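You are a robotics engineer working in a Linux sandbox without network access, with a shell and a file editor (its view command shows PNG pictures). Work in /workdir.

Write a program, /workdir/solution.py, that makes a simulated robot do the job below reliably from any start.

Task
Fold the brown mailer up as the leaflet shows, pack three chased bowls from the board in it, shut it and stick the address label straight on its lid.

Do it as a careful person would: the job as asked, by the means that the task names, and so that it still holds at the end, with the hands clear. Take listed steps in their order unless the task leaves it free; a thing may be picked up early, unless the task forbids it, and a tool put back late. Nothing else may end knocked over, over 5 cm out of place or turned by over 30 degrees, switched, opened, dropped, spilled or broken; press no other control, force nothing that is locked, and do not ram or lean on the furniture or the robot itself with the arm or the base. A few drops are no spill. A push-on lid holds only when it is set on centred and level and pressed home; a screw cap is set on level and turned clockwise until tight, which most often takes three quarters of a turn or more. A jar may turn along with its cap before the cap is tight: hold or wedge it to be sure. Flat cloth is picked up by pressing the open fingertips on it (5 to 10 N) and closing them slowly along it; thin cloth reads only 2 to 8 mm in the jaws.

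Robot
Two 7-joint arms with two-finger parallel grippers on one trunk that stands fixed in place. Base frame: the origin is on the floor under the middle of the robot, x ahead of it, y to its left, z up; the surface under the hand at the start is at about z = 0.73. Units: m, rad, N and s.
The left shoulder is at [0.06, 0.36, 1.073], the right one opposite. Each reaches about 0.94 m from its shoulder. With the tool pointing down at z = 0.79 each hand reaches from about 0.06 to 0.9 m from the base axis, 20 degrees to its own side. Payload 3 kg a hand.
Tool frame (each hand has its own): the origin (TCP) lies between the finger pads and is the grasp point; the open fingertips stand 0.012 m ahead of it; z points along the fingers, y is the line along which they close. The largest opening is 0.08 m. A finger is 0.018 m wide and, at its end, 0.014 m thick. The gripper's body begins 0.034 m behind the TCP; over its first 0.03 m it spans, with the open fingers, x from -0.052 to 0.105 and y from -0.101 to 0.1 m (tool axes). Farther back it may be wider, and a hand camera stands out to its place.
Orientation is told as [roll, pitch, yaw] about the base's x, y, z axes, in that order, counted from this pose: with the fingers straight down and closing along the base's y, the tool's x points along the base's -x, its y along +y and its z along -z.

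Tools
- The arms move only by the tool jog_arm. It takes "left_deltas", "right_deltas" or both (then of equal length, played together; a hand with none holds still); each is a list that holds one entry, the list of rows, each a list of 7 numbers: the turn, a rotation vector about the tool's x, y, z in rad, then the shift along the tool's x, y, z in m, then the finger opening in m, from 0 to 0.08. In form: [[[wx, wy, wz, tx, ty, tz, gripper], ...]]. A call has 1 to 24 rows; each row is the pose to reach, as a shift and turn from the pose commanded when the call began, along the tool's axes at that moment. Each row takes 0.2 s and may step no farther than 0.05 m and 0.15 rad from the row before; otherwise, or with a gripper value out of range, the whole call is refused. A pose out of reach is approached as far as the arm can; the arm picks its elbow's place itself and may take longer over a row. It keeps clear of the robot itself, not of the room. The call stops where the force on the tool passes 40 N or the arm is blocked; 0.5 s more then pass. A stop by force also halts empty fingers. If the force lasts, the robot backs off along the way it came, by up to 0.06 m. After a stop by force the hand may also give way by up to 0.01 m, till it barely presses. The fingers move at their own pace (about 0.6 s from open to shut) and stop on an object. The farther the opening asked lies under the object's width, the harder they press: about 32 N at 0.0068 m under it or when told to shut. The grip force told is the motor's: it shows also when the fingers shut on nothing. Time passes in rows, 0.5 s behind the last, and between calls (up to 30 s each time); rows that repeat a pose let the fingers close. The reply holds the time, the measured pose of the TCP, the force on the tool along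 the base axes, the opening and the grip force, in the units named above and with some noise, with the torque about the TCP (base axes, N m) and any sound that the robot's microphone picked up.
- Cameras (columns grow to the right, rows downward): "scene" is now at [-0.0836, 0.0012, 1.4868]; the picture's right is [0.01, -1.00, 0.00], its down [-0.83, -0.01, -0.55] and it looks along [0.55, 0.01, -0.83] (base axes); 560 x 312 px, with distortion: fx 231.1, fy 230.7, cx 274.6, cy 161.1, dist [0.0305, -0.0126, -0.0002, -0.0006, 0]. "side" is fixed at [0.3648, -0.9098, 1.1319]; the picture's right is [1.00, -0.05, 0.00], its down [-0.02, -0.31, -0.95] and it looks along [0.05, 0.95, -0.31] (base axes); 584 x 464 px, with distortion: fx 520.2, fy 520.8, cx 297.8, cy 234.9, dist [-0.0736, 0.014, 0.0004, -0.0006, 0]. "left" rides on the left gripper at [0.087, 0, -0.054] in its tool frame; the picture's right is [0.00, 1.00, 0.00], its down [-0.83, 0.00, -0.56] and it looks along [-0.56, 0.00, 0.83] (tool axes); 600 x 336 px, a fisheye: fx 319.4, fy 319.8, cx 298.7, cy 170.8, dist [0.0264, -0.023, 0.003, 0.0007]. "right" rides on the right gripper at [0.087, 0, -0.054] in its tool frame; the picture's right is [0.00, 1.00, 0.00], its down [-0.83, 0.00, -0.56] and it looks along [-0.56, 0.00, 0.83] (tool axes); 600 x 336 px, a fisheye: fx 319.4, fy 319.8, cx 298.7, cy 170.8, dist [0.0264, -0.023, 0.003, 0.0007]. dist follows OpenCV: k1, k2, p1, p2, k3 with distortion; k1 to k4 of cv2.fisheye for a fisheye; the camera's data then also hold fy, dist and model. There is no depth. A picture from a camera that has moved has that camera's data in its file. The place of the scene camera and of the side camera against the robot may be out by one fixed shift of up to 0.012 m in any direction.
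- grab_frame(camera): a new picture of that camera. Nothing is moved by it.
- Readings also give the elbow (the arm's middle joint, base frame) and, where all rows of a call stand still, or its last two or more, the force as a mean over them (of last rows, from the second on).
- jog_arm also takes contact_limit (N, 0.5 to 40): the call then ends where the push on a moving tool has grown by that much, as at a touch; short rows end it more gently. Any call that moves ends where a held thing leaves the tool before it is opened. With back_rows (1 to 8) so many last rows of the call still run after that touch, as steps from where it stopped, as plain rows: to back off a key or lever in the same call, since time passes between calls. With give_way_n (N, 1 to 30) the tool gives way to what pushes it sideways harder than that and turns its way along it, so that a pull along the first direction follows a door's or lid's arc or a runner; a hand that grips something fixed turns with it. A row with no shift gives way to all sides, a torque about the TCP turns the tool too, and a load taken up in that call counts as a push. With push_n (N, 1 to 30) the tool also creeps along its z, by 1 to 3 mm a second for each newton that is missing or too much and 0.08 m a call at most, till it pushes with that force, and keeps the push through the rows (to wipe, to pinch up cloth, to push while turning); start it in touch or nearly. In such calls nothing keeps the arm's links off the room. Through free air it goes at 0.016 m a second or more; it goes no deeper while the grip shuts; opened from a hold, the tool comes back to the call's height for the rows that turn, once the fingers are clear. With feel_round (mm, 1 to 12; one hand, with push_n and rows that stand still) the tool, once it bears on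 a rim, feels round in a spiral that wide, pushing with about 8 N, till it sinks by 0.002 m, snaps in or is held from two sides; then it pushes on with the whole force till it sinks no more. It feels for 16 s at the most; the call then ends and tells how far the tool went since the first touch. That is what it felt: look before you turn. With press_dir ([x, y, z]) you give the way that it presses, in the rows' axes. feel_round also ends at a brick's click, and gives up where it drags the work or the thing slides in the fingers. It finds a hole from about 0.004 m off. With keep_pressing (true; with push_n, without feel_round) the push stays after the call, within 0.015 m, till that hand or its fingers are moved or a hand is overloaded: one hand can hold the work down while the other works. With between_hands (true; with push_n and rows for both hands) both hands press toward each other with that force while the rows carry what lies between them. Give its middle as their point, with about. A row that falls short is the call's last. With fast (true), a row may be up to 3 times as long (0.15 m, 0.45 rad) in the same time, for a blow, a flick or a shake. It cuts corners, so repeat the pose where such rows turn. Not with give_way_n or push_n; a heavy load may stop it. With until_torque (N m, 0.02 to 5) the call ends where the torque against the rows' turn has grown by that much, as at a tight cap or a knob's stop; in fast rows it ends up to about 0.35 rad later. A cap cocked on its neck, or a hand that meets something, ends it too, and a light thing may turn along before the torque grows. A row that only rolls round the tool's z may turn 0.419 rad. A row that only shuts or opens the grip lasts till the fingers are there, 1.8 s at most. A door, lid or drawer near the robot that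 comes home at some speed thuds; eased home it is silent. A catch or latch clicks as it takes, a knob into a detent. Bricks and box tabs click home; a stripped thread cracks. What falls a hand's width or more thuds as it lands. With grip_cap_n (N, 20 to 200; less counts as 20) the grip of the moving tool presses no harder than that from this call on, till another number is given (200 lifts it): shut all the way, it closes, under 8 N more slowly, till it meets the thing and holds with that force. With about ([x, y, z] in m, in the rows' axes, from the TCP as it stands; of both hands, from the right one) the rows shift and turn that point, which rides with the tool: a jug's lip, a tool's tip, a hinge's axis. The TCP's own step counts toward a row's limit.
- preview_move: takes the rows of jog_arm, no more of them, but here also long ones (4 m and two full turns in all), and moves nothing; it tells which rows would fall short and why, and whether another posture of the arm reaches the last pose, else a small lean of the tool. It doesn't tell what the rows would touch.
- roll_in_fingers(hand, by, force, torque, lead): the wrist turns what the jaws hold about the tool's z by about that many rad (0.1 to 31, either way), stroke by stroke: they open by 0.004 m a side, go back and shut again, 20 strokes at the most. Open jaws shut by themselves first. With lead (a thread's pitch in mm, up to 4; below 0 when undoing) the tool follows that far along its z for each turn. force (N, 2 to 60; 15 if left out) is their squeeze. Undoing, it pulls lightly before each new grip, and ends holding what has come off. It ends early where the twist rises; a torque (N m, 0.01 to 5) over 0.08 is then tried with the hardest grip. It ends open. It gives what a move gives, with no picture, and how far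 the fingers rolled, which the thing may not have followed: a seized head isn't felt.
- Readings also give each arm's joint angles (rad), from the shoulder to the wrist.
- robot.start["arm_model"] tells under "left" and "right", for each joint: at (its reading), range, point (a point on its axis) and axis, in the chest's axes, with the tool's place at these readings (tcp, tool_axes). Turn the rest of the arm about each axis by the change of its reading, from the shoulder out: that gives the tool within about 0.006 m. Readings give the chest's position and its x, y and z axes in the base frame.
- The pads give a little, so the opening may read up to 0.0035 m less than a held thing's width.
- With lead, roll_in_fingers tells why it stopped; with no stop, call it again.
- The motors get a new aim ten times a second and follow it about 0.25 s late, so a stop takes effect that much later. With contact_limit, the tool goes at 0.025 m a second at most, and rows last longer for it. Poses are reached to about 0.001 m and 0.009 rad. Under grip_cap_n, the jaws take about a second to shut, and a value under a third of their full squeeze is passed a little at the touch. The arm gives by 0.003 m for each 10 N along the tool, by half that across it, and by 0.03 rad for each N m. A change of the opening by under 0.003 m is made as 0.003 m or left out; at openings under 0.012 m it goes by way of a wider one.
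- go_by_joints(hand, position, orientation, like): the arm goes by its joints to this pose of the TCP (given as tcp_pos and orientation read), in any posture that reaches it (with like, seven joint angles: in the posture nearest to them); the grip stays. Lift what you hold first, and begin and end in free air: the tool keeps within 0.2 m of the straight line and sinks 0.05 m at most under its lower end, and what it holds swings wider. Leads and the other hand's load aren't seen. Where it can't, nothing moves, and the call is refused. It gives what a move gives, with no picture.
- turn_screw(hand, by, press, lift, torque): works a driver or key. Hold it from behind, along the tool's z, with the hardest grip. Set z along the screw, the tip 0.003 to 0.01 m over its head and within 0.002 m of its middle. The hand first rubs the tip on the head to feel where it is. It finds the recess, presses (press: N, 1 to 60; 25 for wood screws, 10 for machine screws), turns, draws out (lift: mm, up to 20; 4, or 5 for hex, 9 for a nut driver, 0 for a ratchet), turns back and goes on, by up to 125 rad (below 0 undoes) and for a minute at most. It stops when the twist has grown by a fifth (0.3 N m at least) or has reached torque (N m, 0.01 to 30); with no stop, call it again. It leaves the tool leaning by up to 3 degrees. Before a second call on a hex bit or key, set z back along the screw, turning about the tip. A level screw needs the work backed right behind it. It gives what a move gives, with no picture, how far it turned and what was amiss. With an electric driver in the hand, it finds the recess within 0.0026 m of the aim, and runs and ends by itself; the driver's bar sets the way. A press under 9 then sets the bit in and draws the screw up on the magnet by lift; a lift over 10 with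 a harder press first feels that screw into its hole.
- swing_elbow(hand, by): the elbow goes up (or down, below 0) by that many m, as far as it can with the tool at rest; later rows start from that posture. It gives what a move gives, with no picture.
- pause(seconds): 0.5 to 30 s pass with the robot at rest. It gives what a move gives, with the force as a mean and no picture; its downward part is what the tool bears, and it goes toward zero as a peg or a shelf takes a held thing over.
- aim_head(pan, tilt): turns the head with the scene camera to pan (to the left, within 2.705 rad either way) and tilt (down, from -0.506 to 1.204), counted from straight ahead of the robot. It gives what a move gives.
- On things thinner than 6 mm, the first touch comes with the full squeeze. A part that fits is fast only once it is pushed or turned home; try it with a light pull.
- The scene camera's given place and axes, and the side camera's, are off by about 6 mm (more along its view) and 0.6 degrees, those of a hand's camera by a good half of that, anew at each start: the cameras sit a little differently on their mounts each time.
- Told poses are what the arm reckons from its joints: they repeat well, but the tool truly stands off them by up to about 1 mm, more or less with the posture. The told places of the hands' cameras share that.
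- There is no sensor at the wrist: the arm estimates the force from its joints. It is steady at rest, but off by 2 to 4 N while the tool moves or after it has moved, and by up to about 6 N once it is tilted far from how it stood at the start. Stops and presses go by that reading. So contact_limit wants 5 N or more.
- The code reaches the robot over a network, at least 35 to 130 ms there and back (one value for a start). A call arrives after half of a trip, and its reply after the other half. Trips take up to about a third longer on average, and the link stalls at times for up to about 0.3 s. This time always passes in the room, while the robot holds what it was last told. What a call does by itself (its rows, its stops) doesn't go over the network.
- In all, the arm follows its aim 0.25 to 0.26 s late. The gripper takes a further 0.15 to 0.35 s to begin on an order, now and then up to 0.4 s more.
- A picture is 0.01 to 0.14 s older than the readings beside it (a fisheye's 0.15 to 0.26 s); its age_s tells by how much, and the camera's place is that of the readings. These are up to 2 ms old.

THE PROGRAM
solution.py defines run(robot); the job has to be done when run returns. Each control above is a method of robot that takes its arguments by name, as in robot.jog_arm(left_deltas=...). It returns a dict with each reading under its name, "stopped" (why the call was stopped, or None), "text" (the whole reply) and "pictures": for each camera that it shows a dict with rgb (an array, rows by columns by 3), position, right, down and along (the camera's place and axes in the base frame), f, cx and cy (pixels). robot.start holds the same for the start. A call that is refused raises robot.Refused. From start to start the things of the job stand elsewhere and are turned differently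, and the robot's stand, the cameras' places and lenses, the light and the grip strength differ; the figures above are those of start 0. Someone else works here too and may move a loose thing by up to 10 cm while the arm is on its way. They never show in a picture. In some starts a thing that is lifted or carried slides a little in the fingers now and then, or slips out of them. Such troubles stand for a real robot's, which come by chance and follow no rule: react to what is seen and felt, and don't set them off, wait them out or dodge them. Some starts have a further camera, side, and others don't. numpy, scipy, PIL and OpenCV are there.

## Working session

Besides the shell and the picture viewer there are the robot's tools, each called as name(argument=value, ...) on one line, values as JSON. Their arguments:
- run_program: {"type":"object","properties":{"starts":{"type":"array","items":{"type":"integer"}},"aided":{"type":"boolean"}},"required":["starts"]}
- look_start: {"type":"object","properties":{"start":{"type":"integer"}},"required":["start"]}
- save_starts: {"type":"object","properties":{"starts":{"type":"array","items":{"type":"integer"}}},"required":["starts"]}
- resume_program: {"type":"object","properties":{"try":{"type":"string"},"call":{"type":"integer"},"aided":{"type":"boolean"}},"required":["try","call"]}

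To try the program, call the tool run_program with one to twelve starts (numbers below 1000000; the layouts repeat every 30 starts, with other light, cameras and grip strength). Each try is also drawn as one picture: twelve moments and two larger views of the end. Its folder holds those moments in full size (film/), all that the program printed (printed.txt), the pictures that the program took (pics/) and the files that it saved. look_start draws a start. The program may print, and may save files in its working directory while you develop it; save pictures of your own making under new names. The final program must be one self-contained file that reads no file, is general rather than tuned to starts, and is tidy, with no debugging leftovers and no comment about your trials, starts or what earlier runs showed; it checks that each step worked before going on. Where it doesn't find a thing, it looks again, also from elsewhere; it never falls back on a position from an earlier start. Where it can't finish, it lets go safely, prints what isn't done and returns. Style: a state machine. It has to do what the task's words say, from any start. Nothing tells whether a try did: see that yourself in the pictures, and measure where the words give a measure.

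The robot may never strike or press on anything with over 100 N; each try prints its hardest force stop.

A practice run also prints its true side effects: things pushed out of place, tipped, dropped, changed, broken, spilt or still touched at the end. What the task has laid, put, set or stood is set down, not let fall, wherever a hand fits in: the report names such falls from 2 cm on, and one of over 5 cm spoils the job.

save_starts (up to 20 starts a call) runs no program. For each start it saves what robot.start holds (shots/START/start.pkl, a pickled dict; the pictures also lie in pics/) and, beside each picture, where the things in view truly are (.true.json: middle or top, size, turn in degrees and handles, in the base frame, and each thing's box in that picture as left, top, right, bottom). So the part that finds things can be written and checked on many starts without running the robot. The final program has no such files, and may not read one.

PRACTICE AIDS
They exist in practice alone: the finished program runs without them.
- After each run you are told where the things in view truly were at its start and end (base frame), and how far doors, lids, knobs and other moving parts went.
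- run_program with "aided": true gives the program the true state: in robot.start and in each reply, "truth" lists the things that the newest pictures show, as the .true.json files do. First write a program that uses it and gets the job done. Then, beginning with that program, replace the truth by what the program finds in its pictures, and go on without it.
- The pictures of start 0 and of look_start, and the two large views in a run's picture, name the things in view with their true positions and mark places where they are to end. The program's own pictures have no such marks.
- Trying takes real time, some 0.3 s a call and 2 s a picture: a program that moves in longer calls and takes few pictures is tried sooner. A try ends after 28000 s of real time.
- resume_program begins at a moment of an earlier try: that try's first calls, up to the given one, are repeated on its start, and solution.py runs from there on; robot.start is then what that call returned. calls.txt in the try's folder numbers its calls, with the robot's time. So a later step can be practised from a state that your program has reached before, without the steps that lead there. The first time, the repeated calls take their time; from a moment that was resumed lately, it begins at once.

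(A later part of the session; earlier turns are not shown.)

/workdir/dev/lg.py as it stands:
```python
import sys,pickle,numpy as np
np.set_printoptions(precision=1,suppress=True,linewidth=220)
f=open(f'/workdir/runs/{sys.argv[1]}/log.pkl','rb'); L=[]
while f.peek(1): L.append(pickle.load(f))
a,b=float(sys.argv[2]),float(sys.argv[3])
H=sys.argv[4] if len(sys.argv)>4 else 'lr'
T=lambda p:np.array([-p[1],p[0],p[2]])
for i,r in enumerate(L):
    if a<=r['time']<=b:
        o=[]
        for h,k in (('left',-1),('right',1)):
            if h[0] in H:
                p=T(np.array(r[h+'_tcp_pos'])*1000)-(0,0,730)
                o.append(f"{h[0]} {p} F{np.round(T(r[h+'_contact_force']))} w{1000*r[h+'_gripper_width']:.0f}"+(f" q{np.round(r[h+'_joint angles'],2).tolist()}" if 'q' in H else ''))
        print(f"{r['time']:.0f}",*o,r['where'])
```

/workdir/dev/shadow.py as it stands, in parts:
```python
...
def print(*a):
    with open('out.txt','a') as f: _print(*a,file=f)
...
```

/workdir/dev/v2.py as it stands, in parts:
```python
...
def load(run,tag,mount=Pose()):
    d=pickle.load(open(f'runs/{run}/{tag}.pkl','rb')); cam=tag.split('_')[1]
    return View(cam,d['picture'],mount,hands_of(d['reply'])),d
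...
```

```bash
cd /workdir; cat src/b_arms.py; cat src/c_moves.py
```

```text
# ---------------------------------------------------------------- the arms

TABLE = Pose((0, 0, 730), turn(EZ, -90))    # the working frame, as the robot's base sees it
TO_TABLE = TABLE.inverse()
UPSIDE_DOWN = np.diag([-1.0, 1.0, -1.0])    # the tool's axes where its orientation reads zero
UPPER_ARM = 2
SHOULDER, WRIST = vec(360, 60, 343), vec(0, 0, -207)
REACH = 770.0                   # how far from its shoulder a hand stands upright on the table
ROOMY = 350.0                   # a wrist this far from its shoulder leaves the elbow room
STRAY = 30.0                    # mm by which a move by the joints may leave the straight line
ROW_SHIFT, ROW_TURN, ROWS = 48.0, 8.4, 24
GENTLE = 3.0                    # mm a row for coming into touch
OVERLOAD, SLIPPED = "passed its limit", "the held thing left"
MID_HEADING = -52.0             # the middle of the wrist's range


class Failed(Exception):
    """A step did not work out."""


def lean_and_heading(side, R):
    """Splits a hand's axes into a lean (rotation vector) and a heading within the wrist's range."""
    axis = np.cross(EZ, -R[:, 2])
    size = np.linalg.norm(axis)
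    lean = axis * np.arctan2(size, -R[2, 2]) / max(size, 1e-9)
    camera = Rotation.from_rotvec(-lean).apply(R[:, 0])
    heading = np.degrees(np.arctan2(camera[1], side * camera[0]))
    return lean, MID_HEADING + wrap(heading - MID_HEADING)


def between(side, a, b, shares):
    """Poses on the way from a to b that keep the wrist within its range."""
    (lean_a, heading_a), (lean_b, heading_b) = lean_and_heading(side, a.R), lean_and_heading(side, b.R)
    return [Pose(a.p + s * (b.p - a.p),
                 Rotation.from_rotvec(lean_a + s * (lean_b - lean_a)).as_matrix()
                 @ attitude(side, heading_a + s * (heading_b - heading_a))) for s in shares]


def clear_of_shoulder(side, point):
    """The point, moved ahead if need be so that the elbow does not fold up to its stop."""
    x, y, z = point
    return vec(x, max(y, SHOULDER[1] + np.sqrt(max(340 ** 2 - (side * x - SHOULDER[0]) ** 2, 240 ** 2))), z)


def upright_or_leaning(side, point):
    """The pose of a hand over the point; near the shoulder its wrist leans ahead, to spare the elbow its stop."""
    short = clear_of_shoulder(side, point)[1] - point[1] - 15
    return place(point, attitude(side, -90, np.clip(short / 3.8, 0, 25), 90), (0, 0, 0))


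def turn_size(a, b):
    return np.degrees(Rotation.from_matrix(a.R.T @ b.R).magnitude())


class Hand:
    """What one hand was last told (aim, opening) and what it last reported."""

    def __init__(self, side, start):
        self.side, self.name = side, HAND[side]
        self.model = {key: np.array(value) for key, value in start["arm_model"][self.name].items()
                      if key in ("at", "range", "point", "axis", "tcp", "tool_axes")}
        self.chest = TO_TABLE @ Pose(1000 * np.array(start["chest position"]))
        self.limits = self.model["range"].T + [[0.12], [-0.12]]
        self.read(start)
        self.aim, self.opening, self.grips = self.pose, min(self.width, 80.0), False

    def read(self, reply):
        R = Rotation.from_euler("xyz", reply[f"{self.name}_orientation"]).as_matrix() @ UPSIDE_DOWN
        self.pose = TO_TABLE @ Pose(1000 * np.array(reply[f"{self.name}_tcp_pos"]), R)
        self.force = TO_TABLE.R @ reply[f"{self.name}_contact_force"]
        self.width = 1000 * reply[f"{self.name}_gripper_width"]
        self.joints = np.array(reply[f"{self.name}_joint angles"])

    def linkage(self, joints):
        """The joints' places and the tool's pose at these joint angles."""
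        pose, points = self.chest, []
        for point, axis, angle in zip(1000 * self.model["point"], self.model["axis"], joints - self.model["at"]):
            points.append(pose(point))
            pose = pose @ hinge(point, axis / np.linalg.norm(axis), np.degrees(angle))
        return np.array(points), pose @ Pose(1000 * self.model["tcp"], self.model["tool_axes"].T)

    def swivel(self, joints):
        """How far the elbow is swung outward about the line from shoulder to wrist."""
        shoulder, elbow, wrist = self.linkage(joints)[0][1::2]
        level = np.cross(wrist - shoulder, EZ)
        up = np.cross(level, wrist - shoulder) / np.linalg.norm(wrist - shoulder)
        return np.degrees(np.arctan2(self.side * level @ (elbow - shoulder), up @ (elbow - shoulder)))

    def solve(self, pose, joints, misposture):
        """Joint angles near `joints` that put the tool at `pose` and keep `misposture` small."""
        def misfit(joints):
            tool = self.linkage(joints)[1]
            twist = Rotation.from_matrix(tool.R @ pose.R.T).as_rotvec()
            return np.hstack([tool.p - pose.p, 300 * twist, misposture(joints)])

        return optimize.least_squares(misfit, np.clip(joints, *self.limits), bounds=self.limits, ftol=1e-4).x

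    def posture(self, pose, elbow=0, wrist=None):
        """Joint angles for a pose, with the elbow swung out by `elbow`. The wrist's joints are near the angles
        given, or else where they come to as the tool leans over from upright."""
        def in_upright_plane(joints):
            return 2 * joints[UPPER_ARM]

        lean, heading = lean_and_heading(self.side, pose.R)
        upright = place(pose(WRIST), attitude(self.side, heading), WRIST)
        bearing = np.arctan2(SHOULDER[0] - self.side * upright.p[0], upright.p[1] - SHOULDER[1])
        if wrist:
            return self.solve(pose, [bearing, 0.3, 0, 2.4, *wrist], in_upright_plane)
        joints = self.solve(upright, [bearing, 0.2, 0, 2.2, 0, 0.9, bearing - np.radians(heading + 90)], in_upright_plane)
        shares = steps(0, 1, 12 / max(abs(elbow), np.degrees(np.linalg.norm(lean)), 1))
        for share, tilted in zip(shares, between(self.side, upright, pose, shares)):
            def swung_out(joints):
                return 0.05 * (self.swivel(joints) - share * elbow)

            joints = self.solve(place(pose(WRIST), tilted.R, WRIST), joints, swung_out if elbow else in_upright_plane)
        return joints

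    def route(self, first, last, splits=3):
        """Postures up to `last` that keep the tool near the straight line from where `first` has it."""
        joints = (first + last) / 2
        middle = between(self.side, self.linkage(first)[1], self.linkage(last)[1], [0.5])[0]
        stray = self.linkage(joints)[1]
        if not splits or np.linalg.norm(stray.p - middle.p) + turn_size(stray, middle) < STRAY:
            return [last]
        joints = self.solve(middle, joints, lambda other: 3 * (other - joints))
        return self.route(first, joints, splits - 1) + self.route(joints, last, splits - 1)

    def row(self, pose, opening):
        step = self.aim.inverse() @ pose
        return [*map(float, Rotation.from_matrix(step.R).as_rotvec()), *map(float, step.p / 1000), opening / 1000]


class Arms:
    """Moves the hands along lists of poses; a number in such a list sets the finger opening."""

    def __init__(self, robot):
        self.robot = robot
        self.hands = {side: Hand(side, robot.start) for side in HAND}
        self.clicks = 0
        self.trail = []     # the aims passed since the last move through free air

    def __getitem__(self, side):
        return self.hands[side]

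    def read(self, reply):
        self.clicks += sum(line.count("click") for line in re.findall("heard:.*", reply["text"]))
        for hand in self.hands.values():
            hand.read(reply)
        return reply

    def rows(self, paths, pace):
        """Cuts the paths into rows; the hands pass their n-th poses together."""
        legs = {}
        for side, path in paths.items():
            pose, opening, legs[side] = self[side].aim, self[side].opening, []
            for item in path:
                if isinstance(item, Pose):
                    legs[side].append((pose, item, opening))
                    pose = item
                else:
                    opening = float(item)
            if not path or not isinstance(path[-1], Pose):
                legs[side].append((pose, pose, opening))
        rows = {side: [] for side in paths}
        for n in range(max(map(len, legs.values()))):
            now = {side: leg[n] if n < len(leg) else (leg[-1][1], *leg[-1][1:]) for side, leg in legs.items()}
            count = 1
            for side, (a, b, _) in now.items():
                way = between(side, a, b, np.linspace(0, 1, 9))
                turned = 8 * max(map(turn_size, way, way[1:]))
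                count = max(count, np.linalg.norm(b.p - a.p) / pace, turned / ROW_TURN)
            for side, (a, b, opening) in now.items():
                rows[side] += [(pose, opening) for pose in between(side, a, b, steps(0, 1, 1 / count))]
        return rows

    def jog(self, rows):
        """One call of the robot; tells how many rows it played, and why if not all."""
        deltas = {f"{HAND[side]}_deltas": [[self[side].row(*row) for row in rows[side]]] for side in rows}
        reply = self.read(self.robot.jog_arm(**deltas))
        short = re.search("out of reach.*", reply["text"])
        trouble = reply["stopped"] or (short and short[0])
        row = trouble and re.search(r"row (\d+)", trouble)
        played = ROWS if not trouble else int(row[1]) - 1 if row else 0
        self.trail.append({side: [self[side].aim] + [pose for pose, _ in rows[side][:played]] for side in rows})
        for side in rows:
            self[side].aim, self[side].opening = rows[side][-1]
            self[side].grips &= not self[side].opening
        for side in HAND if reply["stopped"] else rows if trouble else ():
            self[side].aim = self[side].pose
        return played, trouble

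    def work(self, paths, pace=10.0, bears=(OVERLOAD, SLIPPED)):
        """Plays the paths at `pace` mm a row at most. The hands may be in touch with something.
        A few stops of the kinds that it `bears`, a jolt or card that yields to open fingers, are taken up again."""
        rows, setbacks = self.rows(paths, pace), 0
        resting = {side: [self[side].aim] for side in HAND if side not in paths}
        while any(rows.values()):
            played, trouble = self.jog({side: rows[side][:ROWS] for side in rows})
            rows = {side: rows[side][max(played - bool(trouble), 0):] for side in rows}
            for hand in self.hands.values():
                if hand.grips and (hand.width < 1 or f"({hand.name} hand): {SLIPPED}" in str(trouble)):
                    hand.grips, self.trail = False, []
                    raise Failed("what was held has slipped out of the fingers")
            if trouble:
                setbacks += 1
                if setbacks > 3 or not any(kind in trouble for kind in bears):
                    raise Failed(trouble)
                if resting:
                    self.jog(self.first_rows(resting))
                again = self.first_rows({side: [rows[side][0][1], rows[side][0][0]] for side in rows}, whole=True)
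                rows = {side: again[side] + rows[side][1:] for side in rows}

    def first_rows(self, paths, whole=False):
        return {side: rows if whole else rows[:ROWS] for side, rows in self.rows(paths, GENTLE).items()}

    def go(self, paths, pace=ROW_SHIFT):
        """A move that ends in free air, where the readings tell what the aims truly are."""
        self.trail = []
        self.work(paths, pace, bears=(SLIPPED,))
        self.trail = []
        for side in paths:
            self[side].aim = self[side].pose

    def retrace(self):
        """Takes the hands back the way they came, so that bent card unbends."""
        trail, self.trail = self.trail, []
        for paths in trail[::-1]:
            self.work({side: path[::-1] for side, path in paths.items()}, 20)

    def ease(self, *sides):
        """Takes the pressure off hands that press on something, without letting them slide."""
        self.work({side: [self[side].pose, self[side].pose.shifted(0, 0, 4)] for side in sides}, GENTLE)

    def travel(self, side, pose, elbow=0, wrist=None):
        """A move through free air that leaves the arm in a known posture."""
        posture, self.trail = self[side].posture(pose, elbow, wrist), []
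        if np.abs(posture - self[side].joints).max() < 0.03 or not self.swing(side, posture):
            self.go({side: [pose]}, 30)
            if np.abs(posture - self[side].joints).max() > 0.3:
                self.swing(side, posture)

    def swing(self, side, posture):
        """Takes the arm to a posture by its joints; tells whether the robot found a way there."""
        hand = self[side]
        for joints in hand.route(hand.joints, posture):
            goal = TABLE @ hand.linkage(joints)[1]
            orientation = Rotation.from_matrix(goal.R @ UPSIDE_DOWN).as_euler("xyz")
            try:
                reply = self.read(self.robot.go_by_joints(hand=hand.name, position=(goal.p / 1000).tolist(),
                                                          orientation=orientation.tolist(), like=joints.tolist()))
            except self.robot.Refused:
                return False
            hand.aim = hand.pose
            if reply["stopped"]:
                raise Failed(reply["stopped"])
        return True

    def grip(self, side, opening):
        self.work({side: [opening]})

    def seize(self, side, thing, thinnest, thickest):
        """Shuts the fingers on a thing; from then on every move watches that they keep it."""
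        self.grip(side, 0)
        self.trail = []
        if not thinnest < self[side].width < thickest:
            raise Failed(f"the {thing} is not in the fingers")
        self[side].grips = True

    def wait(self, seconds):
        self.read(self.robot.pause(seconds=seconds))


# ---------------------------------------------------------------- where a hand stands, in the mailer's frame

SIDE_CHAIN = ("outer", "top", "inner")
BOXED = {"front": 90, "back": 90,
         **{part(side, name): 90 for side in HAND for name in ("front ear", "back ear", *SIDE_CHAIN)}}
RIM = WALL_HEIGHT + CARD        # height of the finished walls and of the shut lid
FRONT_CORNER, BACK_CORNER = (-9, 0, TIP), (9, 0, TIP)   # edges of the shut fingertips

FRONT_HOLDS = {LEFT: (72, 28, 0), RIGHT: (82, 22, 21)}  # x, lean and elbow of a hand that holds the front wall
LIFTER_X, LIFTER_LEAN = 42.0, 14.0      # where the right hand takes the front wall, and how far it leans outward

LABEL_PLACE = (24, 0)
LABEL_FREE = 70.0               # so much of the held label stands out of the fingers
LABEL_LEAN = 48.0               # the held label stands this far off upright
LABEL_TOUCH = LABEL_FREE * cos(LABEL_LEAN)

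# Attitudes along a stroke: (crease angle, heading, lean, toward).
BACK_EAR_STROKE = [(-24, 8, 18, -5), (0, 0, 18, 0), (15, -20, 18, -15), (30, -40, 18, -20), (45, -50, 18, -20),
                   (80, -60, 18, -20), (100, -80, 22, -30), (115, -90, 24, -40), (135, -90, 24, -50),
                   (145, -90, 23, -65)]
FRONT_EAR_STROKE = [(-40, -150, 15, -90), (50, -150, 15, -90), (80, -135, 15, -90), (110, -120, 15, -90),
                    (130, -105, 12, -30), (150, -105, 15, 30)]


def springs_back_to(deepest):
    """The angle at which a crease comes to rest after it was folded to `deepest`."""
    return 0.616 * (deepest - 5)


def stroke_attitude(side, stroke, angle):
    at, heading, lean, toward = np.array(stroke, float).T
    heading, x, y = (np.interp(angle, at, values) for values in (heading, lean * cos(toward), lean * sin(toward)))
    return attitude(side, heading, np.hypot(x, y), np.degrees(np.arctan2(y, x)))


def against(point, normal, R):
    """The tool pose whose shut fingertips touch the plane through `point` from the side `normal`."""
    inward = R.T @ -normal
    reach = max((np.where(inward > 0, high, low) - (0, 0, TIP)) @ inward for low, high in hand_boxes(0)[:2])
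    return place(point + normal * reach, R)


def in_notch(side, box, out, z):
    """Shut fingertips `z` above the table and `out` mm out of the flat blank's notch between back ear and wing."""
    point = box((side * (130.5 + 0.87 * out), 123.5 + out / 2, z))
    R = attitude(RIGHT, max(yaw_of(box), -8) - 165)
    x, y, _ = SHOULDER * (side, 1, 1) - point
    lean = max(np.hypot(x, y) - REACH, 0) / 3.6
    return place(point + 14 * sin(lean) * EZ, turn(vec(-y, x, 0) / np.hypot(x, y), lean) @ R)


def wall_point(wall, x, height, angle, off=0.0):
    """A point `off` mm off the outer face of the front or back wall, `height` from its crease."""
    way = -1 if wall == "front" else 1
    return fold({wall: angle})[wall]((x, way * (HALF_DEPTH + height), -off))


def front_lift(angle, opening=80.0, gap=-3.0):
    """The right hand astride the front wall, which it lifts by its free edge with the near pad.
    The base comes up a little with it."""
    R = turn(EX, np.interp(angle, (0, 20, 40, 70, 90), (13, 22, 22, 10, 0))) @ attitude(RIGHT, 0, LIFTER_LEAN)
    edge = wall_point("front", LIFTER_X, FRONT_HEIGHT + gap * np.interp(angle, (35, 62), (1, 0)), angle)
    edge[2] += np.interp(angle, (0, 20, 70, 90), (0, 9, 9, 6))
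    return place(edge, R, (0, opening / 2, TIP - np.interp(angle, (55, 90), (11, 27.5))))


def front_press(angle):
    """The left fingertips flat on the free edge of the front wall."""
    edge = wall_point("front", -86, FRONT_HEIGHT, angle)
    return place(edge, attitude(LEFT, 0))


def front_pinch(side, x, angle, lean, height=41):
    upright = Pose((side * x, -HALF_DEPTH, MID + height), attitude(side, 0, lean, 0))
    return hinge(vec(0, -HALF_DEPTH, MID), -EX, angle - 90) @ upright


def back_lift(angle):
    """The right finger reaching in from the side under the tuck flap, while back wall and lid lie low."""
    point = wall_point("back", 68, 192, angle, np.interp(angle, (20, 90), (36.5, 14.5)))
    return place(point, attitude(RIGHT, -202, 45, 0))


def back_push(angle, height=198):
    R = attitude(RIGHT, -90, np.interp(angle, (55, 90, 130, 150), (-10, 0, 25, 18)), 90)
    return place(wall_point("back", np.interp(angle, (55, 125), (55, 20)), height, angle), R, BACK_CORNER)


def back_ear_push(side, angles, angle):
    """Opening and pose of a hand that straddles the back ear and pushes it with one pad."""
    name = part(side, "back ear")
    ear, R = fold({**angles, name: angle})[name], stroke_attitude(side, BACK_EAR_STROKE, angle)
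    opening, normal = np.interp(angle, (100, 136), (80, 52)), -ear.R[:, 2]
    inward = R.T @ -normal
    point = ear((side * np.interp(angle, (40, 136), (145, 150)), 81, 0))
    point = point + normal * (9 * abs(inward[0]) - 20 * min(inward[2], 0))
    return opening, place(point, R, (0, -np.sign(inward[1]) * opening / 2, TIP))


def front_ear_push(side, angles, angle):
    name = part(side, "front ear")
    ear = fold({**angles, name: angle})[name]
    return 0.0, against(ear((side * 143, -79, 0)), -ear.R[:, 2], stroke_attitude(side, FRONT_EAR_STROKE, angle))


def side_point(side, chain, distance):
    """A point on the outer face of the inner wall, `distance` from the base along the card, and its normal."""
    wall = fold({part(side, name): angle for name, angle in zip(SIDE_CHAIN, chain)})[part(side, "inner")]
    return wall((side * (HALF_WIDTH + distance), -5, 0)), -wall.R[:, 2]


def tipping(angle):
    """Tips the mailer backward about the crease of its back wall."""
    return hinge(vec(0, HALF_DEPTH, MID), -EX, angle)


def side_lift(side, angle, tipped=0.0):
    """The finger under the unfolded side: first its flank at the free edge, then its tip on the face."""
    R = attitude(side, -180, np.interp(angle, (20, 40, 60), (22, 30, 36)), np.interp(angle, (30, 60), (0, -35)))
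    if angle <= 50:
        edge = side_point(side, (angle, 0, 0), 112.8)[0] + (0, -20, 80 * sin(tipped))
        return place(edge, R, (9, 0, TIP - 19))
    point, normal = side_point(side, (angle, 0, 0), 96)
    return against(point + (0, -15, 0), normal, R)


def straddle(side, x, z, opening):
    """A hand astride the side wall, with the pad of its inner finger `x` from the middle."""
    return place((side * (x + opening / 2), -5, z), attitude(side, -90))


def lid_pinch(angle):
    """The right hand holding the back wall and the unfolded lid by the far end of the tuck flap."""
    return hinge(vec(0, HALF_DEPTH, MID), EX, angle - 90) @ Pose((35, HALF_DEPTH, MID + 203), attitude(RIGHT, 0, 15))


def tuck_pinch(angle):
    flat = hinge(vec(0, TUCK_Y, MID), -EX, 90) @ Pose((-40, TUCK_Y, MID + 30), attitude(LEFT, 0))
    return fold({**BOXED, "tuck": angle})["tuck"] @ flat


def tuck_push(angle, opening=30):
    point = fold({**BOXED, "tuck": angle})["tuck"]((-40, TUCK_Y + np.interp(angle, (85, 95, 125), (40, 26, 33)), 0))
    return place(point + (0, np.interp(angle, (85, 95), (14, 0)) + opening / 2, 0), attitude(LEFT, 0))


def wing_push(side, angle):
    name = part(side, "wing")
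    wing = fold({**BOXED, name: angle})[name]
    R = attitude(side, -180, 62, np.interp(angle, (0, 90, 150), (10, 0, -22)))
    return against(wing((side * (WING_X + 33), LID_Y + 42, 0)), -wing.R[:, 2], R)


def lid_draw(angle):
    """The right fingertips flat on the lid's front crease; they bear on it to draw it off upright."""
    crease = fold({**BOXED, "lid": angle})["lid"]((0, TUCK_Y, MID))
    return place(crease + (0, 6, MID + 0.5 - np.interp(angle, (15, 30), (3, 0))), attitude(RIGHT, 0))


def lid_straddle(lid, tuck, level=0.0):
    """Opening and pose of a hand with one fingertip on the lid and one on the tuck flap, which it
    bends to `tuck`. As `level` goes to 1 the hand rights itself about the fingertip on the lid."""
    panels = fold({**BOXED, "lid": lid, "tuck": tuck})
    on_lid = panels["lid"]((0, TUCK_Y - 35, 0))
    _, y, z = on_lid - panels["tuck"]((0, TUCK_Y + 30, 0))
    opening, lean = np.hypot(y, z) + 5 * level, np.degrees(np.arctan2(z, y)) * (1 - level)
    return opening, place(on_lid + (4, 0, 0), attitude(RIGHT, 0, lean, -90) @ turn(EY, -14), (8, -opening / 2, TIP))


def backstop():
    """The open left hand behind the back wall, clear of a right hand that works on the lid."""
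    return place((0, HALF_DEPTH - 1, 46), turn(EY, -12) @ attitude(LEFT, 90, 23, 90), (-9, 47, TIP))


def label_pinch(way, y, z):
    """The right hand coming from the side `way`, with its pads in a plane that rises toward the robot
    and their leading corner at this depth and height."""
    return place((8 * way, y, z), attitude(RIGHT, -90 - 90 * way, LABEL_LEAN, -90) @ turn(EY, 58), FRONT_CORNER)


def held_label(way):
    """Where the pinched label should be in the tool's frame."""
    return label_pinch(way, 0, 0).inverse() @ Pose(R=turn(EX, LABEL_LEAN - 93)) @ Pose((0, LABEL_FREE - 40, 0))


def label_holder():
    """The left fingertips on the far end of the label, leaning back from the right hand."""
    return against(vec(LABEL_PLACE[0], LABEL_PLACE[1] + 27, RIM), EZ, attitude(LEFT, 90, 35, 80))


def label_lowered(way, height):
    """The pinch when the label's far edge lies in its place on the lid and the pads are `height` above it."""
    span = np.sqrt(LABEL_FREE ** 2 - min(height, LABEL_TOUCH) ** 2) - 1.5 * (height < LABEL_TOUCH)
    return label_pinch(way, 40 - span, RIM + height).shifted(*LABEL_PLACE, 0)
```

```bash
cd /workdir; python3 dev/lg.py 113_start69 225 275 | cut -c1-220; ls runs/113_start69/film
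```

```text
226 l [-145.7  398.   247.1] F[ 1. -1.  1.] w70 r [174.3 398.2 246.9] F[ 0. -0.  2.] w0 look:5<succeeds:2
227 l [-145.6  398.2  247. ] F[ 1. -1.  1.] w70 r [174.3 398.2 247. ] F[-0. -0.  2.] w0 look:6<succeeds:2
232 l [-185.5  503.3   87.7] F[ 2. -2.  2.] w70 r [174.3 398.3 247. ] F[ 1. -0.  1.] w0 pin:2<push_back_over:6
234 l [-184.6  503.8   23.8] F[-1. -1.  2.] w50 r [174.3 398.1 247. ] F[ 2. -0.  1.] w0 pin:3<push_back_over:6
236 l [-184.9  503.2   15.2] F[-3. -7. 21.] w50 r [174.3 397.8 247.1] F[ 2. -0.  1.] w0 pin:4<push_back_over:6
236 l [-184.9  503.2   15.2] F[-3. -6. 19.] w50 r [174.3 397.8 247.1] F[ 1. -0.  1.] w0 bear_down:1<pin:5
238 l [-185.   503.2   15.2] F[-3. -6. 18.] w50 r [201.7 559.5 221.5] F[-1. -1.  1.] w0 push_back_over:7<succeeds:2
240 l [-185.   503.2   15.2] F[-3. -6. 18.] w50 r [229.  720.2 195.9] F[-0. -1.  0.] w0 push_back_over:7<succeeds:2
241 l [-185.   503.2   15.2] F[-2. -6. 19.] w50 r [ 56.9 741.2 146.3] F[ 3. -0.  1.] w0 push_back_over:8<succeeds:2
246 l [-184.9  503.3   15.2] F[-3. -6. 18.] w50 r [ 35.2 455.  157.2] F[1. 4. 1.] w0 push_back_over:9<succeeds:2
249 l [-184.9  503.3   15.2] F[-3. -6. 19.] w50 r [ 30.1 556.4  43.8] F[-0.  2.  5.] w0 push_back_over:10<succeeds:2
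251 l [-184.8  503.3   15.2] F[-3. -5. 18.] w50 r [ 30.7 549.7  38.9] F[ 4.  6. 22.] w0 push_back_over:11<succeeds:2
257 l [-184.8  503.4   15.2] F[-3. -5. 18.] w50 r [ 30.9 546.3  34.2] F[ 3.  2. 14.] w0 push_back_over:12<succeeds:2
262 l [-184.4  503.5   15.2] F[-1. -3. 17.] w50 r [ 50.1 624.8 206.9] F[ 1. -0.  2.] w0 push_back_over:13<succeeds:2
263 l [-184.6  503.7   15.7] F[-1. -2.  1.] w50 r [ 50.  625.  207.1] F[-0. -0.  1.] w0 push_back_over:15<succeeds:2
264 l [-183.8  504.2   15.3] F[-1. -2.  2.] w50 r [ 51.1 624.9 207. ] F[-1. -0.  1.] w0 push_back_over:15<succeeds:2
265 l [-183.9  504.2   18.2] F[-1. -2.  0.] w50 r [ 51.  624.8 207. ] F[-1. -0.  1.] w0 push_back_over:15<succeeds:2
267 l [-184.8  503.7  117.4] F[ 1. -2. -0.] w50 r [ 50.7 635.2 266.8] F[ 0.  1. -2.] w0 push_back_over:16<succeeds:2
268 l [-184.6  503.9  116.9] F[ 0. -1.  1.] w50 r [210.7 552.4 272.3] F[ 0. -1.  1.] w0 push_back_over:17<succeeds:2
270 l [-184.4  503.5  117.1] F[ 0. -2.  0.] w50 r [172.8 402.7 247.1] F[-0. -0.  1.] w0 look:5<succeeds:2
272 l [-147.5  402.4  247.3] F[ 1. -1. -1.] w50 r [172.2 402.6 246.7] F[ 0. -0.  0.] w0 look:5<succeeds:2
273 l [-147.4  402.7  247. ] F[ 1. -2. -0.] w50 r [172.3 402.8 246.7] F[1. 0. 0.] w0 look:6<succeeds:2
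00_0s.png
01_16s.png
02_48s.png
03_67s.png
04_89s.png
05_107s.png
06_127s.png
07_155s.png
08_185s.png
09_222s.png
10_262s.png
11_307s.png
```

View /workdir/runs/113_start69/film/10_262s.png

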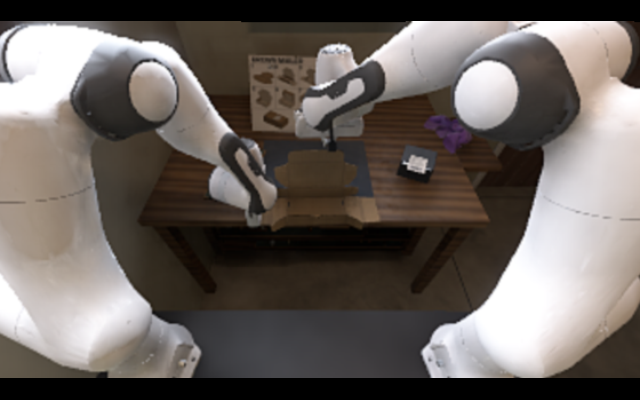

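```bash
cd /workdir; python3 - <<'E'
import pickle
L=pickle.load(open('runs/113_start69/log.pkl','rb'))
print(type(L),len(L)); print(type(L[0]), L[0].keys() if isinstance(L[0],dict) else L[0])
E
cat dev/lg.py; cat dev/tr.py; grep -n "26[0-9]\.\|25[0-9]\." runs/113_start69/calls.txt | head -20
```

```text
<class 'dict'> 27
import sys,pickle,numpy as np
np.set_printoptions(precision=1,suppress=True,linewidth=220)
f=open(f'/workdir/runs/{sys.argv[1]}/log.pkl','rb'); L=[]
while f.peek(1): L.append(pickle.load(f))
a,b=float(sys.argv[2]),float(sys.argv[3])
H=sys.argv[4] if len(sys.argv)>4 else 'lr'
T=lambda p:np.array([-p[1],p[0],p[2]])
for i,r in enumerate(L):
    if a<=r['time']<=b:
        o=[]
        for h,k in (('left',-1),('right',1)):
            if h[0] in H:
                p=T(np.array(r[h+'_tcp_pos'])*1000)-(0,0,730)
                o.append(f"{h[0]} {p} F{np.round(T(r[h+'_contact_force']))} w{1000*r[h+'_gripper_width']:.0f}"+(f" q{np.round(r[h+'_joint angles'],2).tolist()}" if 'q' in H else ''))
        print(f"{r['time']:.0f}",*o,r['where'])
import sys,pickle,glob,re
def angles(run):
    for p in sorted(glob.glob(f'/workdir/runs/{run}/p*.pkl')):
        d=pickle.load(open(p,'rb'))
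        yield p.split('/')[-1][:-4],d['reply']['time'],d['where'],{t['name'][13:]:t['now'] for t in d['truth'] or [] if t['name'].startswith('brown mailer ') and 'now' in t}
if __name__=='__main__':
    run,a,b=sys.argv[1],float(sys.argv[2]),float(sys.argv[3])
    for n,t,w,T in angles(run):
        if a<=t<=b: print(n,round(t),w,' '.join(''.join(x[0] for x in k.split()).upper()+f'={v}' for k,v in T.items() if abs(v)>3))
130:130 250.7 s jog_arm
131:131 257.3 s pause
132:132 262.3 s jog_arm
133:133 263.0 s jog_arm
134:134 263.8 s jog_arm
135:135 265.4 s jog_arm
136:136 266.7 s jog_arm
137:137 268.1 s jog_arm
138:138 269.7 s go_by_jointsTraceback (most recent call last):
  File "<stdin>", line 3, in <module>
KeyError: 0
```

```bash
cd /workdir; python3 - <<'E'
import pickle
f=open('runs/113_start69/log.pkl','rb'); L=[]
while f.peek(1): L.append(pickle.load(f))
print(L[0].keys())
for r in L:
    if 256<r['time']<268.5:
        print('-----',r['time'],r['where']); print(r['text'][:1800])
E
dev/o 113_start69 200 | sed -n 1,60p
```

```text
dict_keys(['stopped', 'text', 'time', 'left_tcp_pos', 'left_orientation', 'left_contact_force', 'left_wrist_torque', 'left_gripper_width', 'left_finger_force', 'left_joint angles', 'left_elbow', 'right_tcp_pos', 'right_orientation', 'right_contact_force', 'right_wrist_torque', 'right_gripper_width', 'right_finger_force', 'right_joint angles', 'right_elbow', "left joints allow a turn about the tool's z of", "right joints allow a turn about the tool's z of", 'chest position', 'chest axes', 'head pan, tilt', 'where', 'aim', 'job'])
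----- 257.3 push_back_over:12<succeeds:2
time: 257.3
left_tcp_pos: [0.5034, 0.1848, 0.7452]
left_orientation: [0.002, -0.006, -1.531]
left_contact_force: [-5.4, 3.0, 18.2]
left_mean force: [-5.31, 2.97, 18.16]
left_wrist_torque: [-0.14, -0.03, -0.03]
left_gripper_width: 0.0499
left_finger_force: 0.1
left_joint angles: [0.349, 0.508, 0.021, 2.419, -0.023, 0.213, -1.141]
left_elbow: [0.2722, 0.2809, 1.309]
right_tcp_pos: [0.5463, -0.0309, 0.7642]
right_orientation: [0.0, 0.318, 0.045]
right_contact_force: [2.0, -3.4, 14.3]
right_mean force: [2.78, -3.96, 16.41]
right_wrist_torque: [0.22, 0.12, 0.12]
right_gripper_width: 0.0
right_finger_force: 21.3
right_joint angles: [0.475, 0.731, 0.091, 1.803, 0.119, 0.892, 0.417]
right_elbow: [0.2988, -0.2291, 1.2531]
chest position: [-0.0004, 0.0, 1.0732]
chest axes: [[1.0, 0.0, 0.0005], [0.0, 1.0, 0.0001], [-0.0005, -0.0001, 1.0]]
head pan, tilt: [0.002, 0.902]
----- 262.3 push_back_over:13<succeeds:2
time: 262.3
left_tcp_pos: [0.5035, 0.1844, 0.7452]
left_orientation: [0.002, -0.007, -1.536]
left_contact_force: [-2.7, 0.9, 16.7]
left_wrist_torque: [-0.2, 0.01, -0.21]
left_gripper_width: 0.0499
left_finger_force: 0.0
left_joint angles: [0.346, 0.508, 0.024, 2.419, -0.024, 0.211, -1.145]
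left_elbow: [0.272, 0.2822, 1.3092]
right_tcp_pos: [0.6248, -0.0501, 0.9369]
right_orientation: [0.004, -0.063, 0.049]
right_contact_force: [-0.5, -0.9, 1.6]
right_wrist_torque: [0.1, -0.13, -0.13]
right_gripper_width: 0.0
right_finger_force: 20.7
right_joint angles: [0.457, 0.412, 0.052, 1.88, -0.065, 0.794, 0.499]
right_elbow: [0.239, -0.2669, 1.3301]
right joints allow a turn about the tool's z of: [2.094, -4.712]
chest position: [-0.0001, 0.0, 1.0732]
chest axes: [[1.0, 0.0, 0.0002], [0.0, 1.0, 0.0001], [-0.0002, -0.0001, 1.0]]
head pan, tilt: [0.002, 0.902]
----- 263.0 push_back_over:15<succeeds:2
time: 263.0
left_tcp_pos: [0.5037, 0.1846, 0.7457]
left_orientation: [-0.002, -0.005, -1.534]
left_contact_force: [-1.5, 1.0, 1.3]
left_wrist_torque: [-0.29, -0.17, -0.02]
left_gripper_width: 0.0499
left_finger_force: 0.1
left_joint angles: [0.347, 0.506, 0.023, 2.417, -0.026, 0.218, -1.141]
left_elbow: [0.2712, 0.2822, 1.3099]
right_tcp_pos: [0.625, -0.05, 0.9371]
right_orientation: [0.004, -0.063, 0.049]
right_contact_force: [-0.1, 0.3, 1.3]
right_wrist_torque: [-0.08, -0.02, -0.01]
right_gripper_width: 0.0
right_finger_force: 21.0
right_joint angles: [0.457, 0.41, 0.052, 1.881, -0.065, 0.794, 0.499]
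right_elbow: [0.239, -0.2669, 1.3301]
left joints allow a turn about the tool's z of: [3.316, -4.014]
chest position: [0.0002, 0.0001, 1.073]
chest axes: [[1.0, 0.0, 0.0], [0.0, 1.0, -0.0001], [0.0, 0.0001, 1.0]]
head pan, tilt: [0.002, 0.902]
stops so far: 1, the hardest at 148 N
stopped in row 1 (left hand): the force on the tool passed its limit at 148 N (the readings are from after the stop); the commanded pose is now the measured one
----- 263.8 push_back_over:15<succeeds:2
time: 263.8
left_tcp_pos: [0.5042, 0.1838, 0.7453]
left_orientation: [0.0, -0.005, -1.534]
left_contact_force: [-1.6, 1.1, 2.4]
left_wrist_torque: [-0.32, -0.12, 0.02]
left_gripper_width: 0.0499
left_finger_force: 0.5
left_joint angles: [0.349, 0.508, 0.023, 2.416, -0.024, 0.216, -1.141]
left_elbow: [0.2709, 0.2811, 1.3092]
right_tcp_pos: [0.6249, -0.0511, 0.937]
right_orientation: [0.004, -0.063, 0.049]
right_contact_force: [-0.4, 0.7, 0.9]
right_wrist_torque: [-0.04, 0.01, -0.07]
right_gripper_width: 0.0
right_finger_force: 21.1
right_joint angles: [0.457, 0.41, 0.052, 1.883, -0.063, 0.794, 0.497]
right_elbow: [0.239, -0.2669, 1.3301]
right joints allow a turn about the tool's z of: [2.094, -4.712]
chest position: [0.0002, 0.0, 1.073]
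chest axes: [[1.0, 0.0, 0.0], [0.0, 1.0, 0.0], [0.0, 0.0, 1.0]]
head pan, tilt: [0.002, 0.902]
stops so far: 1, the hardest at 148 N
----- 265.4 push_back_over:15<succeeds:2
time: 265.4
left_tcp_pos: [0.5042, 0.1839, 0.7482]
left_orientation: [0.009, -0.007, -1.533]
left_contact_force: [-1.8, 0.9, 0.5]
left_wrist_torque: [-0.34, -0.27, -0.05]
left_gripper_width: 0.0499
left_finger_force: 0.0
left_joint angles: [0.354, 0.499, 0.017, 2.424, -0.03, 0.208, -1.134]
left_elbow: [0.2689, 0.281, 1.3111]
right_tcp_pos: [0.6248, -0.051, 0.937]
right_orientation: [0.004, -0.063, 0.049]
right_contact_force: [-0.4, 0.7, 1.1]
right_wrist_torque: [-0.04, 0.01, -0.07]
right_gripper_width: 0.0
right_finger_force: 20.7
right_joint angles: [0.457, 0.41, 0.052, 1.883, -0.063, 0.794, 0.497]
right_elbow: [0.239, -0.2669, 1.3301]
left joints allow a turn about the tool's z of: [3.316, -4.014]
chest position: [0.0002, 0.0, 1.073]
chest axes: [[1.0, 0.0, 0.0], [0.0, 1.0, 0.0], [0.0, 0.0, 1.0]]
head pan, tilt: [0.002, 0.902]
stops so far: 1, the hardest at 148 N
----- 266.7 push_back_over:16<succeeds:2
time: 266.7
left_tcp_pos: [0.5037, 0.1848, 0.8474]
left_orientation: [0.007, 0.0, -1.524]
left_contact_force: [-1.7, -0.7, -0.2]
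left_wrist_torque: [-0.11, -0.25, -0.13]
left_gripper_width: 0.0499
left_finger_force: 0.0
left_joint angles: [0.337, 0.213, 0.038, 2.482, -0.026, 0.442, -1.127]
left_elbow: [0.1981, 0.308, 1.364]
right_tcp_pos: [0.6352, -0.0507, 0.9968]
right_orientation: [0.004, -0.061, 0.049]
right_contact_force: [0.9, -0.3, -1.6]
right_wrist_torque: [-0.06, 0.09, -0.03]
right_gripper_width: 0.0
right_finger_force: 20.8
right_joint angles: [0.449, 0.356, 0.056, 1.798, -0.054, 0.934, 0.482]
right_elbow: [0.2271, -0.2749, 1.3411]
left joints allow a turn about the tool's z of: [3.142, -4.014]
right joints allow a turn about the tool's z of: [1.745, -4.538]
chest position: [0.0004, 0.0, 1.073]
chest axes: [[1.0, 0.0, -0.0002], [0.0, 1.0, 0.0], [0.0002, 0.0, 1.0]]
head pan, tilt: [0.002, 0.902]
heard: thud, thud
stops so far: 1, the hardest at 148 N
----- 268.1 push_back_over:17<succeeds:2
time: 268.1
left_tcp_pos: [0.5039, 0.1846, 0.8469]
left_orientation: [0.005, 0.002, -1.526]
left_contact_force: [-1.4, -0.1, 1.0]
left_wrist_torque: [-0.21, -0.21, -0.04]
left_gripper_width: 0.0499
left_finger_force: 0.0
left_joint angles: [0.337, 0.215, 0.038, 2.48, -0.026, 0.443, -1.127]
left_elbow: [0.199, 0.3079, 1.364]
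right_tcp_pos: [0.5524, -0.2107, 1.0023]
right_orientation: [-0.004, -0.003, 0.052]
right_contact_force: [-1.4, -0.1, 0.6]
right_wrist_torque: [0.08, -0.14, 0.04]
right_gripper_width: 0.0
right_finger_force: 21.1
right_joint angles: [0.309, -0.016, -0.014, 2.278, -0.005, 0.876, 0.248]
right_elbow: [0.134, -0.3381, 1.3901]
right joints allow a turn about the tool's z of: [1.745, -3.84]
chest position: [0.0005, 0.0002, 1.073]
chest axes: [[1.0, -0.0001, -0.0003], [0.0001, 1.0, -0.0002], [0.0003, 0.0002, 1.0]]
head pan, tilt: [0.002, 0.902]
stops so far: 1, the hardest at 148 N
find the things, attempt 1
   stock M=[  6.  589.1] y-21 edge 463 mailer e-0,0,-0 board e0,1,0  label e1,-1,1 [-2.3  2.5  9. ] [-1.5 -0.6 -2.8]
   <9 t34> M=6,589,-21 d=-0,0,-0 e=-0,0,-0 q1.5
lift the front wall, attempt 1
   <11 t57> M=-2,552,-1 d=-2,2,-1 e=-0,0,-1 q1.4
   <12 t96> M=11,559,0 d=13,7,1 e=-0,1,-1 q1.5 F=81(80) LFE=0(0) RFE=0(0)
crease the front wall, attempt 1
   <13 t102> M=20,534,-1 d=1,-4,-1 e=-1,1,-0 q1.3
   <15 t139> M=20,539,-2 d=0,5,-0 e=-0,2,-1 q1.3 F=92(93) LFE=-29(-29) RFE=-30(-29)
start the back crease, attempt 1
   <17 t186> M=14,508,-0 d=2,0,-0 e=0,0,-0 q1.4 F=90(89) B=22
lift the back wall, attempt 1
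   <19 t227> M=13,513,3 d=-2,5,3 e=1,-0,-0 q1.3 B=46
crease the back wall, attempt 1
   !! stopped in row 1 (left hand): the force on the tool passed its limit at 148 N 
   !! heard: thud, thud t=267 push_back_over:16
   <21 t273> M=-1,526,-0 d=-13,14,-3 e=254,63,-39 q0.5 F=91 B=15
crease the back wall, attempt 2
Trouble: the front wall is not in the fingers
   <23 t290> M=1,526,-0 d=2,0,0 e=254,63,-39 q0.6 F=94 B=16
crease the back wall, attempt 3
Trouble: the front wall is not in the fingers
   <25 t307> M=8,526,-0 d=7,-0,0 e=260,59,-39 q0.6 F=94 B=16
Not done: crease the back wall; fold the left ears in; raise the left side; roll the left side in; fold the right ears in; raise the right side; roll the right side in; pack the bowls; fold the tuck f
```

```bash
cd /workdir; for s in 62 65 67 68 72 75 77 81 82 85 87; do echo == $s; python3 dev/lg.py 113_start$s 0 400 l | grep -E "pin:[345]<push_back|bear_down:1<pin|push_back_over:1[35]" | tail -5; done
```

```text
== 62
242 l [-218.7  408.1   23.9] F[-1.  0.  1.] w50 pin:3<push_back_over:6
244 l [-219.6  408.    15.2] F[-3. -5. 23.] w50 pin:4<push_back_over:6
244 l [-219.6  408.    15.2] F[-2. -4. 17.] w50 bear_down:1<pin:5
271 l [-219.3  408.1   15.2] F[-2. -3. 17.] w50 push_back_over:13<succeeds:2
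273 l [-219.9  408.3   18.9] F[-0. -0.  0.] w50 push_back_over:15<succeeds:2
== 65
240 l [-173.6  412.1   23.5] F[-2.  2. -1.] w50 pin:3<push_back_over:6
242 l [-173.9  411.6   15. ] F[-2. -7. 21.] w50 pin:4<push_back_over:6
243 l [-173.9  411.6   15.1] F[-2. -6. 16.] w50 bear_down:1<pin:5
267 l [-173.5  411.7   15.1] F[-4. -3. 16.] w50 push_back_over:13<succeeds:2
268 l [-173.9  411.8   19.1] F[-1.  0. -2.] w50 push_back_over:15<succeeds:2
== 67
244 l [-198.7  457.9   23. ] F[-1.  2. -0.] w50 pin:3<push_back_over:6
246 l [-198.6  459.2   14.7] F[-4. -3. 15.] w50 pin:4<push_back_over:6
247 l [-198.6  459.2   14.7] F[-4. -4. 18.] w50 bear_down:1<pin:5
272 l [-198.2  459.6   14.6] F[-4. -5. 19.] w50 push_back_over:13<succeeds:2
273 l [-198.   460.2   19.6] F[-4. -1. -4.] w50 push_back_over:15<succeeds:2
== 68
241 l [-200.4  405.1   23.4] F[-1. -0.  0.] w50 pin:3<push_back_over:6
243 l [-199.3  406.7   15.1] F[-4. -6. 20.] w50 pin:4<push_back_over:6
244 l [-199.3  406.7   15.2] F[-4. -5. 17.] w50 bear_down:1<pin:5
269 l [-198.7  406.8   15.3] F[-2. -5. 17.] w50 push_back_over:13<succeeds:2
270 l [-197.7  406.7   19.2] F[-2. -0. -0.] w50 push_back_over:15<succeeds:2
== 72
237 l [-221.   495.1   24. ] F[1. 0. 0.] w50 pin:3<push_back_over:6
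239 l [-221.9  495.    15.1] F[ 2. -6. 18.] w50 pin:4<push_back_over:6
240 l [-221.9  495.    15.1] F[ 2. -6. 18.] w50 bear_down:1<pin:5
265 l [-221.7  495.2   15.1] F[ 2. -5. 18.] w50 push_back_over:13<succeeds:2
267 l [-222.6  495.1   18.8] F[ 1. -1. -0.] w50 push_back_over:15<succeeds:2
== 75
243 l [-211.5  408.3   23. ] F[0. 1. 1.] w50 pin:3<push_back_over:6
244 l [-211.4  409.7   14.8] F[-4. -5. 20.] w50 pin:4<push_back_over:6
245 l [-211.4  409.7   14.9] F[-3. -4. 15.] w50 bear_down:1<pin:5
272 l [-210.8  410.    14.9] F[-2. -3. 14.] w50 push_back_over:13<succeeds:2
273 l [-210.7  410.    19.5] F[ 1.  0. -0.] w50 push_back_over:15<succeeds:2
== 77
237 l [-197.9  408.    24. ] F[-2.  2. -1.] w50 pin:3<push_back_over:6
238 l [-197.8  408.4   14.9] F[-4.  0. 18.] w50 pin:4<push_back_over:6
239 l [-197.8  408.4   14.9] F[-4.  0. 18.] w50 bear_down:1<pin:5
264 l [-197.3  408.3   15. ] F[-3. -0. 18.] w50 push_back_over:13<succeeds:2
266 l [-197.4  408.1   19. ] F[-1.  2. -1.] w50 push_back_over:15<succeeds:2
== 81
231 l [-279.9  553.5   23.8] F[-2. -1.  0.] w50 pin:3<push_back_over:6
233 l [-279.6  555.1   14.8] F[-1. -5. 17.] w50 pin:4<push_back_over:6
234 l [-279.6  555.1   14.8] F[-1. -5. 17.] w50 bear_down:1<pin:5
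260 l [-279.3  555.3   14.8] F[ 1. -4. 16.] w50 push_back_over:13<succeeds:2
261 l [-279.6  555.6   18.9] F[ 0. -1. -1.] w50 push_back_over:15<succeeds:2
== 82
243 l [-198.   497.2   25.4] F[0. 2. 2.] w50 pin:3<push_back_over:6
244 l [-197.9  496.9   14.8] F[-4. -4. 22.] w50 pin:4<push_back_over:6
245 l [-197.9  496.9   14.9] F[-3. -2. 16.] w50 bear_down:1<pin:5
271 l [-197.4  496.9   14.9] F[-2. -2. 17.] w50 push_back_over:13<succeeds:2
272 l [-197.4  496.9   17.7] F[-0.  2.  0.] w50 push_back_over:15<succeeds:2
== 85
244 l [-181.6  461.6   22.9] F[ 0. -1.  2.] w50 pin:3<push_back_over:6
246 l [-181.8  461.9   15.7] F[-1. -6. 23.] w50 pin:4<push_back_over:6
247 l [-181.8  461.9   15.7] F[ 0. -4. 18.] w50 bear_down:1<pin:5
273 l [-181.4  462.    15.7] F[-0. -4. 16.] w50 push_back_over:13<succeeds:2
274 l [-181.2  461.8   19.4] F[0. 0. 1.] w50 push_back_over:15<succeeds:2
== 87
242 l [-161.6  403.7   23. ] F[ 1. -3.  1.] w50 pin:3<push_back_over:6
243 l [-161.5  403.6   14.8] F[-1. -7. 21.] w50 pin:4<push_back_over:6
244 l [-161.5  403.6   14.9] F[-0. -5. 15.] w50 bear_down:1<pin:5
268 l [-161.   403.7   14.9] F[ 1. -5. 16.] w50 push_back_over:13<succeeds:2
270 l [-161.1  403.6   19.7] F[ 3. -1. -2.] w50 push_back_over:15<succeeds:2
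```

```bash
cd /workdir; ls runs/113_start69/ | head -50; python3 dev/tr.py 113_start69 220 310; python3 - <<'E'
import pickle,glob
for p in sorted(glob.glob('/workdir/runs/113_start69/p2[0-1]*.pkl')):
    d=pickle.load(open(p,'rb'))
    for t in d['truth'] or []:
        if 'mailer' in t['name'] and 'now' not in t: print(p[-14:],t)
E
grep -ho "passed its limit at [0-9]* N" runs/*/out.txt | awk '{print $5}' | sort -n | uniq -c | tail -30
```

```text
calls.txt
film
film.png
log.pkl
out.txt
p01_scene.pkl
p02_left.pkl
p03_right.pkl
p04_left.pkl
p05_right.pkl
p06_left.pkl
p07_right.pkl
p08_right.pkl
p09_left.pkl
p10_right.pkl
p11_left.pkl
p12_left.pkl
p13_left.pkl
p14_right.pkl
p15_left.pkl
p16_right.pkl
p17_left.pkl
p18_right.pkl
p19_left.pkl
p20_right.pkl
p21_left.pkl
p22_right.pkl
p23_left.pkl
p24_right.pkl
p25_left.pkl
pics
printed.txt
solution.py
p18_right 227 look:6<succeeds:2 LFE=-29.2 RFE=-29.2 FW=89.2
p19_left 227 look:6<succeeds:2 LFE=-29.2 RFE=-29.2 FW=89.2
p20_right 273 look:6<succeeds:2 
p21_left 273 look:6<succeeds:2 
p22_right 290 look:6<succeeds:2 
p23_left 290 look:6<succeeds:2 
p24_right 307 look:6<succeeds:2 
p25_left 307 look:6<succeeds:2 
/p20_right.pkl {'name': 'brown mailer', 'centre': [0.317, 0.158, 0.066], 'size': [0.206, 0.118, 0.003], 'yaw': -51.0, 'tilt': 87, 'foot_top_z': [0.005, 0.126]}
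/p20_right.pkl {'name': 'brown mailer inside', 'top': [0.316, 0.157, 0.07], 'size': [0.162, 0.091], 'yaw': -51.0}
9/p21_left.pkl {'name': 'brown mailer', 'centre': [0.317, 0.158, 0.066], 'size': [0.206, 0.118, 0.003], 'yaw': -51.0, 'tilt': 87, 'foot_top_z': [0.005, 0.126]}
9/p21_left.pkl {'name': 'brown mailer inside', 'top': [0.316, 0.157, 0.07], 'size': [0.162, 0.091], 'yaw': -51.0}
     11 43
     19 44
     11 45
     12 46
      7 47
      9 48
     10 49
      2 50
      2 51
      1 53
      1 55
      1 56
      2 58
      1 59
      4 60
      1 62
      1 68
      3 76
      2 77
      3 79
      2 88
      1 91
      4 104
      1 105
      1 116
      2 130
      2 136
      1 148
      2 184
      2 191
```

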